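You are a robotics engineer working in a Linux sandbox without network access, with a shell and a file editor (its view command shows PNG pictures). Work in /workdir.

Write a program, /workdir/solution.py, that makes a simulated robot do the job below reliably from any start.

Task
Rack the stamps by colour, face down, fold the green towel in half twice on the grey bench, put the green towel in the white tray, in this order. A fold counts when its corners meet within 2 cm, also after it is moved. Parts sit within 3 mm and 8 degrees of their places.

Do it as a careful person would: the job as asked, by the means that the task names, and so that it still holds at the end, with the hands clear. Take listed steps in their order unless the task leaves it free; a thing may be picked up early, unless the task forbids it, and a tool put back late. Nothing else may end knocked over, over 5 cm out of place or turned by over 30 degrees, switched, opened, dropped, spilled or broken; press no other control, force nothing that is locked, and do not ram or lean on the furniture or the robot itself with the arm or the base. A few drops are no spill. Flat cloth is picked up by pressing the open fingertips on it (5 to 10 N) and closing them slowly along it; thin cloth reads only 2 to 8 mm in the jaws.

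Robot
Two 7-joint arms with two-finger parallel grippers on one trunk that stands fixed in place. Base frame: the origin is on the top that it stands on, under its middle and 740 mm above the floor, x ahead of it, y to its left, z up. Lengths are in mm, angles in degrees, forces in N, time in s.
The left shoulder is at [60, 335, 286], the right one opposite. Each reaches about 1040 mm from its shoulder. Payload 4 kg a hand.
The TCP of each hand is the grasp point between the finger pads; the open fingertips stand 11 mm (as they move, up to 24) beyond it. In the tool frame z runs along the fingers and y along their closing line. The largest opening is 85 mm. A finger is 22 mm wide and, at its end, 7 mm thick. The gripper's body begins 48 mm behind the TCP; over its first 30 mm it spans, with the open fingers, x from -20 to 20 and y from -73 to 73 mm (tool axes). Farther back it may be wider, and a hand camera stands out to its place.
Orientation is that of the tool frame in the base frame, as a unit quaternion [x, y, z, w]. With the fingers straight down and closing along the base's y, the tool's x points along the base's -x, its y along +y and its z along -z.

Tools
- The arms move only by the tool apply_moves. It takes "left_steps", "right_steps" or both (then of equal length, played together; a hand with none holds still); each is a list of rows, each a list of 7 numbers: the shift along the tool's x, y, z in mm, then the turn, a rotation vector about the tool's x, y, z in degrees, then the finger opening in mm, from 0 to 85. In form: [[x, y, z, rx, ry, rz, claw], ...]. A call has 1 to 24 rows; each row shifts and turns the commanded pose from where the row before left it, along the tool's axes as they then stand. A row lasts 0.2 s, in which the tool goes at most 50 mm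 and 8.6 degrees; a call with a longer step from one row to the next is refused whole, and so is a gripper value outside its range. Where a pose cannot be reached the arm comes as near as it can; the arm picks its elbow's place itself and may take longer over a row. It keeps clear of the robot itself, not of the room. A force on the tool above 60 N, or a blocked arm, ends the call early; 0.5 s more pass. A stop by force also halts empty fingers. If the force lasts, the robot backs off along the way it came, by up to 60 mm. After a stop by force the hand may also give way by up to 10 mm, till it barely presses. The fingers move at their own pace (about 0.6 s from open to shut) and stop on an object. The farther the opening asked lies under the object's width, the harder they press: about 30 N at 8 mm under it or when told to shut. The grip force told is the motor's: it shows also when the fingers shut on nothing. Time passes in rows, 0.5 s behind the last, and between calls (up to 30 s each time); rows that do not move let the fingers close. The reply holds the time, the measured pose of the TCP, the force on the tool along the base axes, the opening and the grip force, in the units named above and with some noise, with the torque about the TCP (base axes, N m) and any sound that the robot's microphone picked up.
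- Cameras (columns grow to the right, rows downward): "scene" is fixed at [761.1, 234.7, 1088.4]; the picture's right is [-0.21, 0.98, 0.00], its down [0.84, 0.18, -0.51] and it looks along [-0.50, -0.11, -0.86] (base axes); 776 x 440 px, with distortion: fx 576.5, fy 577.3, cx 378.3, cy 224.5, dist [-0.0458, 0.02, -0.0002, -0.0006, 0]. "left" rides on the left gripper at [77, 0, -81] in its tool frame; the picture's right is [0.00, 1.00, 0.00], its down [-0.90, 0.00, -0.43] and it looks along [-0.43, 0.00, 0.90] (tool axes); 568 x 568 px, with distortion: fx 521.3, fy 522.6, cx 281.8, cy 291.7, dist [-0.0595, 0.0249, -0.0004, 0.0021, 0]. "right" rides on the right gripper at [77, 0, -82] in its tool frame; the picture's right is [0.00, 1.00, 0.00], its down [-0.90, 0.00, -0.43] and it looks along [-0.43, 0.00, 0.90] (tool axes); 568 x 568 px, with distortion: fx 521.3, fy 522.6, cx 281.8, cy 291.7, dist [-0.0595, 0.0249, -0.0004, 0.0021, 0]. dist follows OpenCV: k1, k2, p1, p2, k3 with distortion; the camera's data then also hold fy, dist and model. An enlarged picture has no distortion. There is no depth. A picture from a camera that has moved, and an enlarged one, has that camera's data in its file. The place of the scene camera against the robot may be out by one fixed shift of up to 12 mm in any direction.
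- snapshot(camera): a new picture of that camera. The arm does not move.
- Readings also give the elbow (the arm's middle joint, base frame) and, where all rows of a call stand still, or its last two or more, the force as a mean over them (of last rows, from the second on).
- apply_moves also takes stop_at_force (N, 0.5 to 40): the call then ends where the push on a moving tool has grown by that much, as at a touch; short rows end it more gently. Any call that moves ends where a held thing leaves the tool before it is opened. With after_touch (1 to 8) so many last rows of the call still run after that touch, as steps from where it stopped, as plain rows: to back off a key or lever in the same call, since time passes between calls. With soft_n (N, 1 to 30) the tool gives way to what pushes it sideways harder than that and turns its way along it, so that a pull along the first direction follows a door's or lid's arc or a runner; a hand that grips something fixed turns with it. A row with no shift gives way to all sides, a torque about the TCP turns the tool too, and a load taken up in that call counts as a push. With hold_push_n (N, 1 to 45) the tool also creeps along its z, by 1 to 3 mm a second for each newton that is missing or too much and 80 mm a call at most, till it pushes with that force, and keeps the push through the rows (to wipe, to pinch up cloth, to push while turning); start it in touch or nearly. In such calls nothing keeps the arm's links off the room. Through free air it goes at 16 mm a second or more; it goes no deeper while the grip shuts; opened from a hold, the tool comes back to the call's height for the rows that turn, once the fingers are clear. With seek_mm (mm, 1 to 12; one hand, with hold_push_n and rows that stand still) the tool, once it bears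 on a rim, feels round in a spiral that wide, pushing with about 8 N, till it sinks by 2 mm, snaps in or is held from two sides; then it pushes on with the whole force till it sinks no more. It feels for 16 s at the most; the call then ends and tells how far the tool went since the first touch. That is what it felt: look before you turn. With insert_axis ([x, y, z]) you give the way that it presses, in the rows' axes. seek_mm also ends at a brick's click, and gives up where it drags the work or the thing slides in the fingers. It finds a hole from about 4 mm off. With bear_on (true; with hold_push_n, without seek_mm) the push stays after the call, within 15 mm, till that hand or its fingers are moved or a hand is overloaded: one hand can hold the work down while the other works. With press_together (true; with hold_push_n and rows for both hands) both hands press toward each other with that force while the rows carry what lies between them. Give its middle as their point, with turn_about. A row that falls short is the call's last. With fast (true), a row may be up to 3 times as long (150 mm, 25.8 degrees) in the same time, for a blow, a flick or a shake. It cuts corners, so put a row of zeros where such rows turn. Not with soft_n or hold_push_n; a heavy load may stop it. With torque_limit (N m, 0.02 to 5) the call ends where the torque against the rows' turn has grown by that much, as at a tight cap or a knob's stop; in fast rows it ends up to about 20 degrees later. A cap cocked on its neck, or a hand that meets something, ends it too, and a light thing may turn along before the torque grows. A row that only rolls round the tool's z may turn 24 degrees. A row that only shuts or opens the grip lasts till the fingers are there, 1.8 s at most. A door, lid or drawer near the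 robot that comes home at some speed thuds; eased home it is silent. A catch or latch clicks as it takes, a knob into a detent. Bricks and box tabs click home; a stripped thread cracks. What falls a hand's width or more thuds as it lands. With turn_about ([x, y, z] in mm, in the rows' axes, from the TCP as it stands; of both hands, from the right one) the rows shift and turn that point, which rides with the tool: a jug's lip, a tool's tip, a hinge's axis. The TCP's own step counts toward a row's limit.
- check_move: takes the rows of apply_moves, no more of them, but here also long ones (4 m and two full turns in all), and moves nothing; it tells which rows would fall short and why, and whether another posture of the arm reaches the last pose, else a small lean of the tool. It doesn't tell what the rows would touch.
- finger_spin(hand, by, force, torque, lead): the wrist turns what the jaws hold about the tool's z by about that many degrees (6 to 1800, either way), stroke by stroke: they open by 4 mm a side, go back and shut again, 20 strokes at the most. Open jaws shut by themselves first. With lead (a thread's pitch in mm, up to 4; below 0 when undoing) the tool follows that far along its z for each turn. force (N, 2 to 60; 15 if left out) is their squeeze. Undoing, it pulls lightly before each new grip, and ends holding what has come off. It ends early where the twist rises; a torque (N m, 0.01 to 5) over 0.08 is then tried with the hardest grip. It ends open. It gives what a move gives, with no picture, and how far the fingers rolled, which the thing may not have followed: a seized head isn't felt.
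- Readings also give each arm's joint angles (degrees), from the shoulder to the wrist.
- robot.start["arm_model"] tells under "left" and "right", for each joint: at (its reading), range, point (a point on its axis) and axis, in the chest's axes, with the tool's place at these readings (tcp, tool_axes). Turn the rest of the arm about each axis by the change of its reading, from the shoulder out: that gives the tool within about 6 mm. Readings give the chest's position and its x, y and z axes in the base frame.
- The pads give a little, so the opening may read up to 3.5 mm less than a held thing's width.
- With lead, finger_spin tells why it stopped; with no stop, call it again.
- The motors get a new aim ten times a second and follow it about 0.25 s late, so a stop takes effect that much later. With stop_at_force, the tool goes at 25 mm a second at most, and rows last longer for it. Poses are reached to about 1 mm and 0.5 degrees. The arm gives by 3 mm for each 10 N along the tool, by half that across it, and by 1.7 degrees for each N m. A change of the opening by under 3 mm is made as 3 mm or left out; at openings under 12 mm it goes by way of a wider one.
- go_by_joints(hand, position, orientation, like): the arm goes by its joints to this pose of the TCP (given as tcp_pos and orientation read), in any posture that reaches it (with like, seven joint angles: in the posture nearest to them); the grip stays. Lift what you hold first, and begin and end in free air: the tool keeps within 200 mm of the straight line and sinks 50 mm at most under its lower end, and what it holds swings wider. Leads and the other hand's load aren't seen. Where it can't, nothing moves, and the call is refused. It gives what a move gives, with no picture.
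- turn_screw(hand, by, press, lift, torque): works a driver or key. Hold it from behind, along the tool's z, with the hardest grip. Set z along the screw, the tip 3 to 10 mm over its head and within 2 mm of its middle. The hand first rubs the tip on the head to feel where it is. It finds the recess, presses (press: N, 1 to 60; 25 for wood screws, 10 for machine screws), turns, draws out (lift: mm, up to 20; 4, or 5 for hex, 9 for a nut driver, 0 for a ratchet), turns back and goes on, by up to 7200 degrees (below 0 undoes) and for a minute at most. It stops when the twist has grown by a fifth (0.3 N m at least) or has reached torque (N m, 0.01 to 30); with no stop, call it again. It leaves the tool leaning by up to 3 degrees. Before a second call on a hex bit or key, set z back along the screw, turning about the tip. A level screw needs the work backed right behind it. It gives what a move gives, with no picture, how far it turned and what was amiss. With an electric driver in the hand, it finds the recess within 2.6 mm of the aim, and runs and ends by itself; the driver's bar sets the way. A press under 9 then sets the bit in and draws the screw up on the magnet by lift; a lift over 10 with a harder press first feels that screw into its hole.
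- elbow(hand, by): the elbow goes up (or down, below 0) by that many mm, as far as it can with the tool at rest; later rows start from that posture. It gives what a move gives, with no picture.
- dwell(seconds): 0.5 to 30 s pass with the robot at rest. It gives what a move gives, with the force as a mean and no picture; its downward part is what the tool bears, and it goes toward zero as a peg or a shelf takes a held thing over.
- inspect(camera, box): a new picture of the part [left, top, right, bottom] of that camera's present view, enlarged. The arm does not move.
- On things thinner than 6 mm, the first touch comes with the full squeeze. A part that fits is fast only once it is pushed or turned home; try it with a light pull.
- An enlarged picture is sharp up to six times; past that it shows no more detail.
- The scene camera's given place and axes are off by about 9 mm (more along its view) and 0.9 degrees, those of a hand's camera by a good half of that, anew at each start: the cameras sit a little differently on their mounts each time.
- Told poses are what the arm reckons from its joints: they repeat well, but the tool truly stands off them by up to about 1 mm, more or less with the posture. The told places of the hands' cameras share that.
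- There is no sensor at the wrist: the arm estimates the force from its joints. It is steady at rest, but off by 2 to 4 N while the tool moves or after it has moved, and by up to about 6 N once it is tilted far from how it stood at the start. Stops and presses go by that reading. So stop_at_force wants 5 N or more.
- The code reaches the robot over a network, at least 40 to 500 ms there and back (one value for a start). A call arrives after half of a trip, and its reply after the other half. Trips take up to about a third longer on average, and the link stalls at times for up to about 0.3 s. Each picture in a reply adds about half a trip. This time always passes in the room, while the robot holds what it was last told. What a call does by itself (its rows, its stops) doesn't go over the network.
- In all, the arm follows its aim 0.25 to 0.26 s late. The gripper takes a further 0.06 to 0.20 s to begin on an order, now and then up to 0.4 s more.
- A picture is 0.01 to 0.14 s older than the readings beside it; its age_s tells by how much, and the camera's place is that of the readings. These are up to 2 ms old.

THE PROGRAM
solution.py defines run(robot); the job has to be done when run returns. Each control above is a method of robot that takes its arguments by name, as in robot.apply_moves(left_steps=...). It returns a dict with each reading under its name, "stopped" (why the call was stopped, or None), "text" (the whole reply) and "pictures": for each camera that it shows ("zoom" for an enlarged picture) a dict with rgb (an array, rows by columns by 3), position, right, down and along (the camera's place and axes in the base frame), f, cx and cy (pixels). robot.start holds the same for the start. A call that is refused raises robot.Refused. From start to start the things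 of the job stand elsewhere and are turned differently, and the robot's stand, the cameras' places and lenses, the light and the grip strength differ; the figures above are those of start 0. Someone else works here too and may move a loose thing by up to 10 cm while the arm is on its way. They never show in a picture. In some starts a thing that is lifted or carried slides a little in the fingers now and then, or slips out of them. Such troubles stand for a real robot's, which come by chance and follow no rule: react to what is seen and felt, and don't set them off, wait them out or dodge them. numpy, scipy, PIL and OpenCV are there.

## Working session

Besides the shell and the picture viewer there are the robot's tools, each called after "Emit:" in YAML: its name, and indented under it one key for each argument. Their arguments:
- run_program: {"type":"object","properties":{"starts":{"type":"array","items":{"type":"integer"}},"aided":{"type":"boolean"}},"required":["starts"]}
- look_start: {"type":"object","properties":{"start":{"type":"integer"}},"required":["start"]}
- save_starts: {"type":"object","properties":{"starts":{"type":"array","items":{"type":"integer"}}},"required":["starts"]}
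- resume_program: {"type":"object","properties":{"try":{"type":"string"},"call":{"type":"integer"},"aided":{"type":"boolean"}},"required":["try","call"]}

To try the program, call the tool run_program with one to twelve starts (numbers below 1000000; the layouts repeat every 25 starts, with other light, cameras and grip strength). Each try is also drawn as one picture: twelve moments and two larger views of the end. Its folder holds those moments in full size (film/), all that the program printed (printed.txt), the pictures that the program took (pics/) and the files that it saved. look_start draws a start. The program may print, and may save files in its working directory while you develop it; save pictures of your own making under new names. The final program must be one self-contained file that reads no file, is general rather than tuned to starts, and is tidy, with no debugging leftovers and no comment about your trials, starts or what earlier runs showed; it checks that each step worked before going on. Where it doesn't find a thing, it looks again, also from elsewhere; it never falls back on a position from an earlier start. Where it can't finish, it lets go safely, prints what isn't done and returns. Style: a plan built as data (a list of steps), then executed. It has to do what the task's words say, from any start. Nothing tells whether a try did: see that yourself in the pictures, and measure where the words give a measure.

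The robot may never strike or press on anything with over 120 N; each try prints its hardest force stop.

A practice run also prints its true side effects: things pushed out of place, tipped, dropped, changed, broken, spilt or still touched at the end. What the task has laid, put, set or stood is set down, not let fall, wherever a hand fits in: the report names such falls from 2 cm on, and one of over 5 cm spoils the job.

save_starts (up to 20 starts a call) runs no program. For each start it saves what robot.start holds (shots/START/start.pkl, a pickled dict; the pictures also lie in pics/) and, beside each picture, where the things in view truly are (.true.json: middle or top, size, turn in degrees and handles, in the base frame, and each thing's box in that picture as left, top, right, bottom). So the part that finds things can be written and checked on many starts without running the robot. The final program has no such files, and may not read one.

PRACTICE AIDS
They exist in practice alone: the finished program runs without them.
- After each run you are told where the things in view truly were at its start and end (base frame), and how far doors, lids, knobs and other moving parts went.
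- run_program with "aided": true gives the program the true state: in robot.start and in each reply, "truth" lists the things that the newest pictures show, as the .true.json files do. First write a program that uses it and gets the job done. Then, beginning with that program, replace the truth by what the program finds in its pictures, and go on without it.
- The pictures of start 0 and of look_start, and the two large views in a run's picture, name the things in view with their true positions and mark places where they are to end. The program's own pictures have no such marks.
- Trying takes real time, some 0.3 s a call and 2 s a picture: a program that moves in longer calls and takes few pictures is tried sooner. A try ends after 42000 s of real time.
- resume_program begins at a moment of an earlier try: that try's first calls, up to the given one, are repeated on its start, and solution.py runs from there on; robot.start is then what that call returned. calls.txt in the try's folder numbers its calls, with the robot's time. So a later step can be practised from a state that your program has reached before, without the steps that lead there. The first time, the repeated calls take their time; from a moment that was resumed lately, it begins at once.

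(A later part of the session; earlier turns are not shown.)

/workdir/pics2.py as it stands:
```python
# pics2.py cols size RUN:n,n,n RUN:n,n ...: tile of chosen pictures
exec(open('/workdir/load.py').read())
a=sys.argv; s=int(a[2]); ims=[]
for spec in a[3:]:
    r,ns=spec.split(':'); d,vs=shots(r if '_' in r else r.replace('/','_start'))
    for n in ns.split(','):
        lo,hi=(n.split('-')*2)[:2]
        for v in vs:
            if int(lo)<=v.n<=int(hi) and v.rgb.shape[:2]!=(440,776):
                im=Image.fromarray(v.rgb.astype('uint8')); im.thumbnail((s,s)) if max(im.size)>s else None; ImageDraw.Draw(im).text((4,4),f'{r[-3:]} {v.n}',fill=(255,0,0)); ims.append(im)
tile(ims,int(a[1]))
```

```bash
cd /workdir
python3 - <<'E'
import pickle
for r in pickle.load(open('/workdir/cache/tails.pkl','rb')):
    if r['out'].endswith('lie_flat'): print(r['s'],r['cyc'],r.get('f'),r.get('t'),r.get('a'))
E
grep -E "\] (spread|hem)" runs/052_start181/log.txt | head -3 | cut -c1-260; grep -E "\] (spread|hem)" runs/052_start183/log.txt | head -3 | cut -c1-260; cat ed.py; cat x1.py once.py; df -h /workdir | tail -1
```

```text
039/108 1 (0, 13, 94, 269) (2, 2, 101, 284) (1, 3, 88, 314)
039/111 1 (0, 2, 96, 269) (2, 2, 91, 283) (1, 2, 87, 313)
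039/111 3 (3, 1, 83, 413) (0, 68, 98, 428) (2, 1, 95, 448)
040/124 6 (2, 192, 94, 630) (0, 10, 69, 645) (3, 81, 133, 677)
040/124 7 (0, 89, 126, 702) (2, 2, 106, 717) (1, 2, 96, 738)
040/134 1 (0, 14, 101, 301) (2, 1, 91, 315) (1, 1, 86, 346)
040/134 5 (0, 4, 100, 585) (2, 15, 60, 600) (3, 8, 88, 631)
045/149 1 (0, 4, 83, 276) (2, 1, 93, 295) (1, 11, 102, 321)
045/149 2 (2, 2, 103, 356) (0, 5, 106, 375) (1, 1, 87, 412)
045/157 1 (0, 1, 103, 318) (2, 5, 90, 336) (3, 6, 90, 373)
045/157 2 (2, 8, 77, 429) (0, 30, 106, 458) (1, 1, 89, 496)
045/161 1 (0, 2, 94, 300) (2, 3, 94, 320) (1, 1, 104, 346)
045/161 4 (0, 12, 88, 579) (2, 11, 84, 599) (3, 15, 91, 628)
045/161 5 (0, 1, 111, 658) (2, 3, 96, 677) (1, 1, 102, 703)
045/161 8 (0, 23, 113, 863) (2, 10, 58, 882) (1, 5, 83, 919)
045/168 1 (3, 2, 87, 323) (1, 7, 84, 353) (0, 1, 95, 380)
052/176 1 (3, 1, 89, 312) (1, 21, 94, 331) (2, 1, 95, 357)
052/181 1 (0, 2, 92, 306) (2, 2, 91, 324) (1, 5, 88, 360)
052/183 1 (0, 13, 95, 318) (2, 4, 91, 337) (3, 2, 83, 373)
056/188 3 (0, 7, 90, 385) (2, 17, 84, 406) (3, 2, 90, 443)
056/193 3 (3, 2, 118, 754) (1, 16, 130, 774) (2, 6, 94, 800)
056/198 1 (3, 1, 100, 336) (1, 9, 100, 356) (2, 2, 95, 382)
[373 645.1s 1103] spread T[[409,-83,394],[400,188,414],[327,153,74],[368,-86,145]]
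[376 653.8s 1137] spread T[[283,-80,25],[256,184,33],[296,172,3],[262,-6,1]]
[383 667.0s 1157] hem [(1.1624414271377028), ([335., -24.,   0.]), ([328., 168.,   0.]), np.int64(12), [141.4976570855081, 96.44025607642017]] T[[281,-81,1],[264,177,15],[296,172,1],[262,-6,1]]
[384 548.2s 935] spread T[[395,-86,391],[435,65,325],[340,243,176],[405,207,404]]
[387 555.7s 972] spread T[[270,-84,19],[260,62,1],[155,283,1],[278,206,35]]
[397 570.9s 994] hem [(1.3316139417306403), ([306., -94.,   0.]), ([286., 222.,   0.]), np.int64(16), [88.14382720292585, 84.15604094881532]] T[[272,-106,1],[260,63,1],[155,283,1],[287,223,1]]
def sub(p, old, new):
    p = '/workdir/src/' + p if '/' not in p else p; s = open(p).read(); assert s.count(old) == 1, (s.count(old), old[:60]); open(p, 'w').write(s.replace(old, new))
def between(p, a, b, new):
    p = '/workdir/src/' + p if '/' not in p else p; s = open(p).read(); assert s.count(a) == 1, (s.count(a), a); i = s.index(a); j = s.index(b, i + len(a)) if b else len(s); open(p, 'w').write(s[:i] + new + s[j:])
M, V, SV, S, TV, T, P = '05_motion.py', '10_vision.py', '20_stampvision.py', '30_stamps.py', '40_towelvision.py', '50_towel.py', '90_plan.py'
CYCLES = 5
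ONCE = 1
/dev/vda        252G   15G   67G  18% /
```

```bash
cd /workdir; grep -E "\] (spread|hem)" runs/052_start176/log.txt | head -3 | cut -c1-30; grep -E "\] (spread|hem)" runs/056_start198/log.txt | head -3 | cut -c1-30; python3 pics2.py 5 330 052/181:340-357,373,376,383 052/183:352-370,384,387,397 2>&1 | tail -3
```

```text
[369 576.4s 968] spread T[[381
[372 584.5s 1005] spread T[[20
[379 597.6s 1022] hem None T[[
[395 636.5s 1023] spread T[[39
[398 644.6s 1051] spread T[[34
[405 656.8s 1065] hem [(1.0344
```

View /workdir/view/a.png

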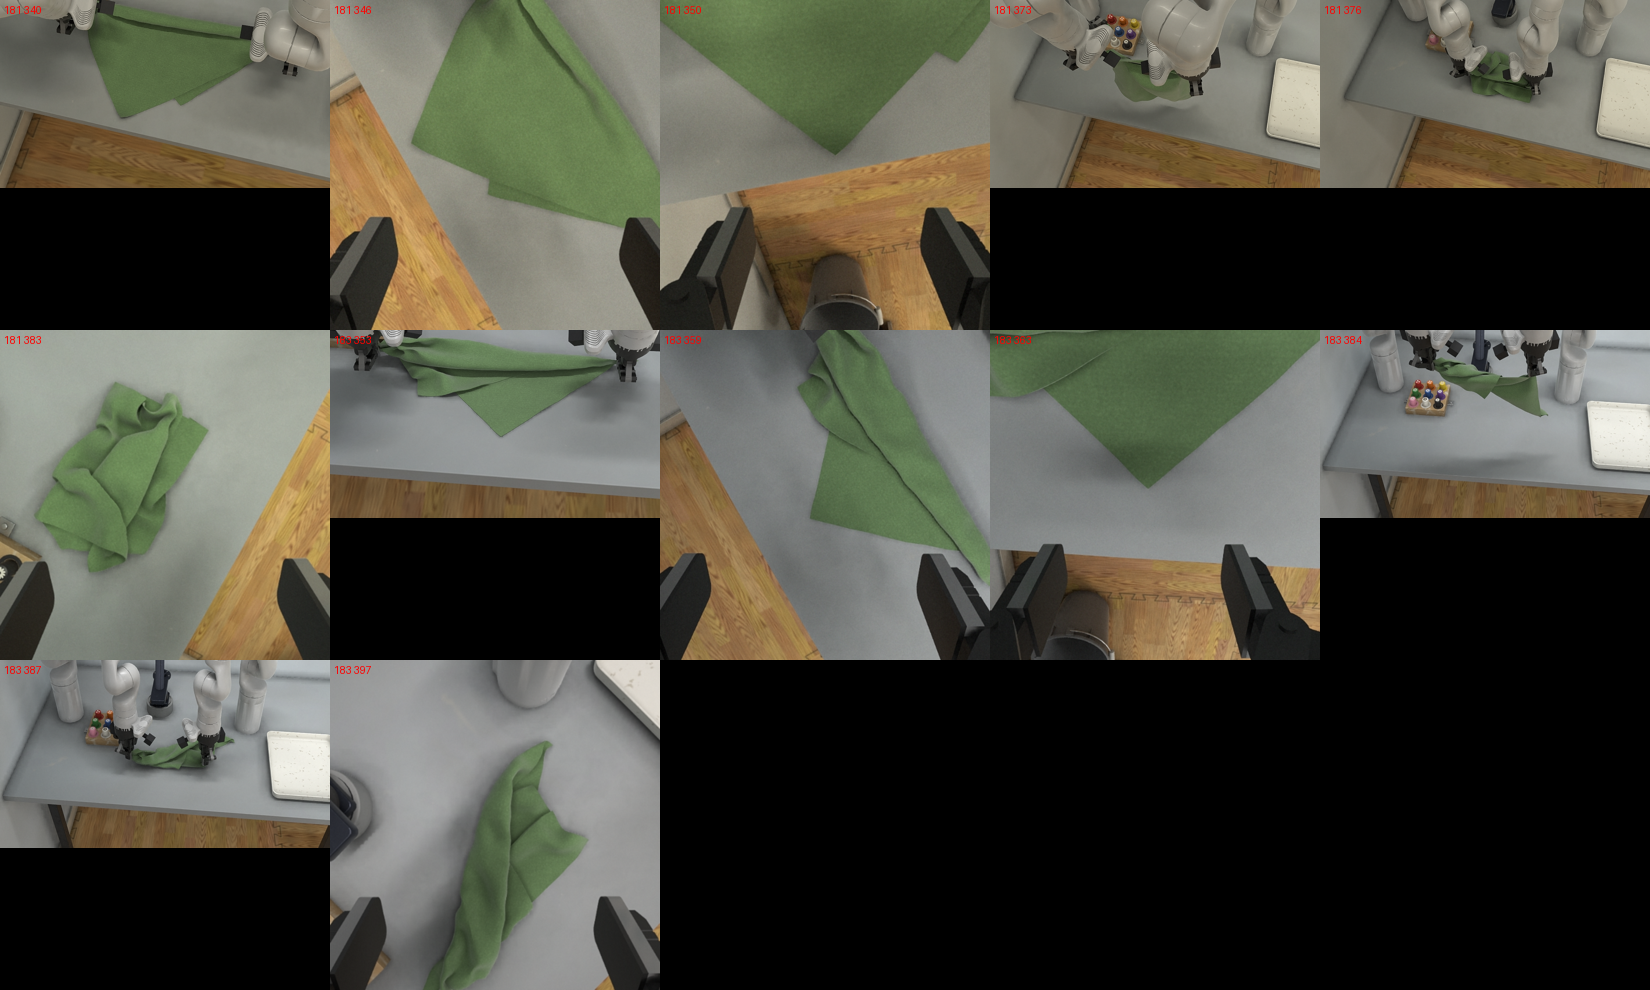

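```bash
cd /workdir
cat >> pinches.py <<'E'
print('floppy, one pinch: sharp start call seen corner | hand off angle skew pitch openings')
for r in sorted(rows,key=lambda r:-r[0]):
    if r[4]%2 and len(r[5])==1 or r[4]%2 and len(r[5])==2 and r[5][0]['op']==[0.0]: print(*r[:5],'|',*r[5][-1].values())
E
python3 pinches.py 052 056 | cut -c1-140
```

```text
corner {'3': '2/26', '2': '0/26', '1': '9/28', '0': '0/28'}
seen {'H': '5/60', 'EL': '6/24', 'ER': '0/24'}
pinches {'1': '3/35', '0': '0/18', '3': '7/33', '2': '1/22'}
hand {'r': '2/46', '-': '0/18', 'l': '9/44'}
skewed {'False': '9/80', '-': '0/18', 'True': '2/10'}
tip off corner {'False': '3/55', '-': '0/18', 'True': '8/35'}
retry {'False': '11/90', '-': '0/18'}
123 181 510 EL 1 ['l 5 88 -3 0 [2.3]', 'l 20 136 23 0 [2.0]']
123 198 920 H 3 ['r 9 79 10 0 [6.5]', 'r 32 132 -5 0 [2.0]']
122 177 666 EL 1 ['r 20 128 21 0 [6.5]', 'l 15 130 11 0 [2.0]']
120 179 418 EL 1 ['l 4 101 -2 0 [0.0]', 'l 4 84 -1 0 [2.2]']
120 193 602 EL 1 ['l 15 99 -2 0 [0.0]', 'l 10 87 2 0 [2.5]']
120 193 975 H 1 ['l 16 130 2 -10 [2.5]', 'l 20 120 0 0 [4.7]']
117 179 798 EL 1 ['l 4 84 -1 0 [2.2]', 'l 15 129 3 -10 [2.2]']
115 183 481 H 1 ['l 19 133 1 0 [3.2]']
110 184 434 EL 1 ['l 4 103 0 0 [1.7]']
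109 196 399 H 1 ['r 26 88 22 0 [5.7]']
108 188 545 H 3 ['r 2 90 2 0 [2.4]', 'l 17 125 7 0 [7.5]']
106 175 385 EL 1 ['l 35 98 2 -10 [7.0]']
106 181 774 EL 1 ['l 20 136 23 0 [2.0]', 'l 2 111 -1 0 [1.7]']
105 198 962 H 1 ['r 49 139 -7 0 [6.5]', 'l 18 125 14 0 [2.0]']
104 197 386 EL 1 ['l 36 94 0 0 [4.4]']
100 178 472 ER 1 ['r 15 92 1 0 [0.0]', 'r 11 82 -5 0 [4.3]']
100 180 364 H 3 []
100 183 481 H 0 ['r 13 95 -3 0 [2.3]']
100 186 544 H 1 []
100 187 408 EL 1 ['l 16 136 -2 0 [4.4]']
floppy, one pinch: sharp start call seen corner | hand off angle skew pitch openings
120 179 418 EL 1 | l 4 84 -1 0 [2.2]
115 183 481 H 1 | l 19 133 1 0 [3.2]
110 184 434 EL 1 | l 4 103 0 0 [1.7]
109 196 399 H 1 | r 26 88 22 0 [5.7]
106 175 385 EL 1 | l 35 98 2 -10 [7.0]
104 197 386 EL 1 | l 36 94 0 0 [4.4]
100 187 408 EL 1 | l 16 136 -2 0 [4.4]
96 192 383 EL 1 | l 3 102 1 -10 [2.1]
96 197 360 H 3 | r 30 108 -5 0 [1.9]
95 191 415 H 1 | r 26 115 45 0 [6.8]
94 192 362 H 3 | r 25 123 2 0 [5.9]
94 193 575 H 3 | r 1 85 6 0 [2.5]
94 194 446 EL 1 | l 14 83 3 -10 [4.9]
92 175 361 H 3 | r 2 99 -2 0 [1.9]
92 185 424 H 3 | r 1 110 1 0 [11.9]
92 185 449 EL 1 | l 2 104 -1 0 [3.2]
90 195 417 EL 1 | l 7 102 2 -10 [1.6]
89 195 390 H 3 | r 1 91 0 0 [2.3]
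88 187 382 H 3 | r 1 86 5 0 [3.2]
87 186 567 EL 3 | l 12 81 -1 0 [4.1]
85 180 391 EL 1 | l 12 103 0 0 [1.7]
84 182 496 EL 1 | l 4 90 -3 -10 [5.1]
```

```bash
cd /workdir
cat > tri.py <<'E'
import glob,re,sys,json,numpy as np,collections
num=lambda s:[float(x) for x in re.findall(r'-?\d+\.?\d*',s.replace('int64',''))]
rows=[]
for f in sorted(sum((glob.glob(f'/workdir/runs/{p}*/log.txt') for p in sys.argv[1:]),[])):
    r=None; step=0; sp=0
    for l in open(f):
        m=re.match(r'\[(\d+) ([\d.]+)s.*?\] +(\w+) (.*?)(?:T(\[\[.*\]\]))?$',l)
        if not m: continue
        kind,rest=m.group(3),m.group(4); T=m.group(5) and np.array(json.loads(m.group(5)),float)
        if kind=='STEP':
            step=int(rest.split()[0])
            if step==5: r=None
        if kind=='stretched': sp=num(rest)[1]
        if kind=='triangle':
            p=np.array(num(rest)[:3]); k=np.linalg.norm(T-p,axis=1).argmin(); r=dict(k=int(k%2),keep=rest[0],A=T[k,0],B=T[(k+2)%4,0],sp=round(sp),out='?'); rows.append(r)
        if r is None or r['out']!='?': continue
        if kind=='TROUBLE': r['out']={'lie flat':'F','lie free':'n','ome free':'c'}.get(rest[-8:],'O' if step>=9 else '?')
        if kind=='fold': r['out']='O'
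for k in (0,1): print('apex','floppy' if k else 'stiff',' '.join(f"{r['A']+r['B']-440:.0f}{r['keep']}{r['out']}" for r in sorted(rows,key=lambda r:r['A']+r['B']) if r['k']==k and r['out']!='?'))
for k in (0,1): print('span',k,' '.join(f"{r['sp']}{r['out']}" for r in sorted(rows,key=lambda r:r['sp']) if r['k']==k and r['out']!='?'))
E
python3 tri.py 039 040 045 052 056
```

```text
apex stiff 68rn 112ln 255rF 272rF 312lc 336lO 349lc 350lO 355lO 356rF 357lO 360lc 360lO 362lO 364lO 364rO 367lO 368lO 374lc 374lO 374lO 374lO 376lO 379lO 382lO 383rO 387lO 388lO 389lO 389lO 391rF 393rO 393rO 397lO 400rO 401lO 402lO 404lO 406lO 408lF 411lO 414lO 415rO 416lO 417lO 419lO 422lO 441lO 454lO
apex floppy 24rn 33rn 74rn 141lF 167ln 170ln 210rn 219rc 240rF 245rn 250ln 268rn 271rO 271lF 283rO 285rc 288ln 289lF 292lO 293rO 324rO 326rF 332lF 334rF 337rO 349rF 355rO 356rF 357rF 358rO 360lO 362rO 363lF 366rO 370rO 370rF 374rF 378rF 380rO 384rO 386rF 386rO 395rO 395rO 396rO 398rO 399rF 399lO 403rO 406lF 408lO 411rO 413lO 414lO 426lO 438rO
span 0 350n 352F 388n 421O 427c 428O 428O 429c 429c 429O 429O 429c 429O 429O 429O 429F 429O 429F 429O 429O 429O 429O 429O 429F 430O 430O 430O 430O 430O 430O 430O 430O 430O 430O 430O 430O 430O 430O 430O 430O 430O 430O 430F 430O 430O 430O 431O 431O 431O
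span 1 338F 342F 351n 357n 361n 392n 398n 400n 413O 426O 426c 428O 428O 429O 429n 429F 429O 429O 429F 429O 429O 429F 429F 429n 429O 429O 429c 430O 430F 430O 430O 430n 430F 430F 430O 430F 430F 430O 430F 430F 430F 430O 430O 430O 430O 430O 430O 430F 430n 430O 431F 431O 431F 431O 432O 432O
```

```bash
cd /workdir
cat > slips.py <<'E'
import glob,re,sys,json,numpy as np,collections
num=lambda s:[float(x) for x in re.findall(r'-?\d+\.?\d*',s.replace('int64',''))]
tw=collections.Counter(); F=[]
for f in sorted(sum((glob.glob(f'/workdir/runs/{p}*/log.txt') for p in sys.argv[1:]),[])):
    last={}; step=0; out=[]; prev=''
    for l in open(f):
        m=re.match(r'\[(\d+) ([\d.]+)s.*?\] +(\w+) (.*?)(?:T(\[\[.*\]\]))?$',l)
        if not m: continue
        t,kind,rest=float(m.group(2)),m.group(3),m.group(4)
        if kind=='STEP': step=int(rest.split()[0])
        if kind=='pinch': h=rest.split()[0]; v=num(rest); tw[step,abs((v[5]-v[3])%360-180)>90]+=1
        if kind=='shut': last[h]=(t,num(rest)[-1],'p')
        if kind=='face': v=num(rest); last={'left':(t,v[3],'f'),'right':(t,v[7],'f')}
        if kind=='stretched':
            v=num(rest); prev=f'S{v[1]:.0f}:{(v[6]-v[3])/2:.0f}N'; pt=t
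            if v[1]>420: F.append(round((v[6]-v[3])/2))
        if kind=='TROUBLE' and step>=5 and ('left the tool' in rest or 'no hold' in rest):
            h='left' if 'left hand' in rest else 'right'; out.append(f"{step}{h[0]}{'T' if 'tool' in rest else 'H'}+{t-last[h][0]:.0f}s({last[h][2]}{last[h][1]}){prev if prev and t-pt<6 else ''}")
    if out: print(f[14:17],f[23:-8],*out)
print(dict(tw)); print(sorted(F))
E
python3 slips.py 039 040 045 052 056
```

```text
Traceback (most recent call last):
  File "/workdir/slips.py", line 13, in <module>
    if kind=='face': v=num(rest); last={'left':(t,v[3],'f'),'right':(t,v[7],'f')}
                                                                       ~^^^
IndexError: list index out of range
```

```bash
cd /workdir; grep -h "\] face" runs/045_start150/log.txt runs/056_start187/log.txt | head -5 | cut -c1-150; sed -i "s/if kind=='face': v=num(rest);/if kind=='face': v=num(rest)+[0]*8;/; s/        if kind=='stretched':/        if kind=='stretched' and len(num(rest))>6:/" slips.py; python3 slips.py 039 040 045 052 056
```

```text
[396 709.5s 1153] face [([-2.7,  1.9,  4. ]), ([-2.4,  1.2,  6.2])]
[430 784.8s 1316] face [([-1.6,  0.3,  0.9]), ([-1.6,  2.1,  3.8])]
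[472 879.7s 1458] face [([-1.9, -0.2,  7.9])]
[397 597.9s 1042] face [(([ 0.4,  0.7, -1.3]), 1.6), (([-1.1,  0.9,  0.6]), 1.6)]
[431 664.3s 1187] face [(([-0.8,  1.9,  3.7]), 2.8), (([-0.8,  2.5,  1.7]), 2.4)]
045 161 6rT+7s(p2.0) 8rT+12s(p1.6)S234:2N 6rT+9s(p13.2)
045 173 7lT+4s(p5.2)
052 176 7lH+6s(p2.0)
052 177 7lH+5s(p1.2)
052 179 6rH+7s(p1.5) 9lH+0s(f0.7) 7lH+9s(p5.5)S429:-1N 9lH+0s(f1.2)
052 181 9rH+0s(f0)
052 183 9lH+0s(f0.0) 7rT+11s(p1.7)S234:0N
056 188 6rT+6s(p1.2)
056 189 6rT+7s(p1.6)
056 190 7lT+11s(p1.6)S429:1N
056 193 7lH+8s(p4.7)S240:0N
056 194 14lT+56s(f2.1)
{(5, False): 155, (6, False): 170, (7, False): 120, (7, True): 1}
[-1, -1, -1, -1, -1, -1, 0, 0, 0, 0, 0, 0, 0, 0, 0, 0, 0, 0, 0, 0, 0, 0, 0, 0, 0, 1, 1, 1, 1, 1, 1, 1, 1, 1, 1, 1, 1, 1, 1, 1, 1, 1, 1, 1, 1, 2, 2, 2, 2, 2, 2, 2, 2, 2, 2, 2, 2, 2, 2, 2, 2, 2, 2, 2, 2, 2, 2, 2, 2, 2, 2, 2, 2, 2, 2, 2, 2, 3, 3, 3, 3, 3, 3, 3, 3, 3, 3, 3, 3, 3, 3, 3, 3, 3, 4, 4, 4, 4, 4, 4, 4, 5, 5, 6, 7, 7]
```

```bash
cd /workdir; cat drag2.py | head -5; python3 drag2.py 052 056; grep -h "\] hem" runs/056_start193/log.txt runs/056_start198/log.txt | cut -c1-110
```

```text
import glob,re,sys,json,numpy as np
R=[]
for f in sorted(sum((glob.glob(f'/workdir/runs/{p}*/log.txt') for p in sys.argv[1:]),[])):
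    txt=open(f).read(); e=re.search(r'\] edge \[\(?([\d.]+)\)?, \(?([\d.]+)',txt); edge=np.mean([float(e.group(1)),float(e.group(2))]) if e else np.nan
    ev=[(m.group(1),np.array(json.loads(m.group(3)),float),m.group(2)) for l in txt.split('\n') for m in [re.search(r'\] (fold|ends|slid|hem) (.*)T(\[\[.*\]\])',l)] if m]
start side over(meas) over(true) z endsy heldz top-ends top-bot
[[178   0  12  11  -3 153 136  -9  -7]
 [181   1  12  11   0 148 138  -8  -5]
 [195   1  14  14   7 147 132  -6  -2]
 [190   0  10  12   0 143 130  -6 -16]
 [197   0  12  16  -4 131 132  -6 -12]
 [195   0  13  14  -3 148 131  -5  -3]
 [192   1  10  11  -6 143 132  -5  -9]
 [185   1  12  14  -1 141 142  -4  -3]
 [176   1  11  12  -3 139 140  -3  -5]
 [180   0  11  11   1 148 138  -2   3]
 [187   0  12  15  -3 138 134  -2  -8]
 [180   1  17  17   3 134 143  -1  -6]
 [176   0  12  12   4 142 139  -1   0]
 [175   0  11  12  -5 138 140   2   3]
 [186   1  11  12  -6 136 146   5   0]
 [177   1  13  10  -6 137 145   5   4]
 [189   0  13  14   0 134 136   5   5]
 [183   1  12  13   1 126 145   8   5]
 [188   0  15  17   0 129 136   8   3]
 [181   0   9   7 -11 136 145  11   1]
 [188   1  12  16 -17 133 126  14  -7]
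 [184   0  15  16  -5 132 149  18   3]]
[[ 0.31  0.27 -0.01 -0.68  0.35  1.    0.65]
 [ 0.38  0.12  0.14 -0.21  0.65  0.65  1.  ]]
[2] 7 [ 1.37 -2.2   2.27] 7.8 7.3 [12.83]
[2] 8 [ 1.42 -2.27 -1.18] 6.5 5.9 [12.83]
[5] 7 [-0.69 -1.61  1.98] 7.8 5.7 [137.37]
[5] 8 [-0.18 -1.78 -1.43] 6.5 6.3 [137.37]
[2, 5] 7 [ 0.44 -0.65 -1.76  2.05] 7.8 5.6 [ 12.83 137.37]
[2, 5] 8 [ 1.32 -0.07 -2.22 -1.21] 6.5 5.9 [ 12.83 137.37]
[371 657.5s 1165] hem [(0.4288565930205728), ([391., -89.,   0.]), ([407., 149.,   0.]), np.int64(2), [90.2064
[410 737.6s 1323] hem [(0.40273946396598864), ([333., -79.,   0.]), ([351., 162.,   0.]), np.int64(5), [94.652
[446 810.6s 1492] hem [(0.4543480267805639), ([351., -40.,   0.]), ([336., 195.,   0.]), np.int64(2), [98.2737
[481 881.3s 1664] hem [(0.42472107950264426), ([354., -61.,   0.]), ([350., 178.,   0.]), np.int64(3), [94.790
[575 1074.5s 2147] hem [0.1904039226403589, ([ 372., -107.,    0.]), ([406., 184.,   0.]), np.int64(4), [96.25
[619 1162.4s 2395] hem [(0.5862068965517241), ([349., -92.,   0.]), ([323., 199.,   0.]), np.int64(17), [94.19
[668 1254.2s 2593] hem [(0.1460142985756221), ([351., -81.,   0.]), ([353., 210.,   0.]), np.int64(2), [100.84
[713 1347.2s 2852] hem [(0.7269935028382768), ([354., -97.,   0.]), ([333., 194.,   0.]), np.int64(15), [96.76
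[822 1591.0s 3919] hem [(1.0344827586206897), ([419., -48.,   0.]), ([351., 234.,   0.]), np.int64(30), [102.6
[975 1919.6s 5117] hem [(0.6765732168667643), ([380., -79.,   0.]), ([405., 196.,   0.]), np.int64(3), [122.06
[1027 2036.7s 5417] hem [0.10821638715882866, ([ 345., -115.,    0.]), ([364., 172.,   0.]), np.int64(2), [94.
[405 656.8s 1065] hem [(1.0344827586206897), ([274., -73.,   0.]), ([401., 152.,   0.]), np.int64(30), [73.292
[920 1753.0s 4665] hem [(0.7499118146435098), ([384., -29.,   0.]), ([359., 248.,   0.]), np.int64(7), [124.99
[962 1829.1s 4820] hem [(0.3121720591635608), ([348., -99.,   0.]), ([347., 188.,   0.]), np.int64(4), [98.411
[1003 1914.1s 5064] hem [(0.2170610651718441), ([ 336., -102.,    0.]), ([356., 183.,   0.]), np.int64(3), [10
[1048 2000.6s 5295] hem [(0.6868864571791192), ([345., -94.,   0.]), ([336., 199.,   0.]), np.int64(15), [93.5
```

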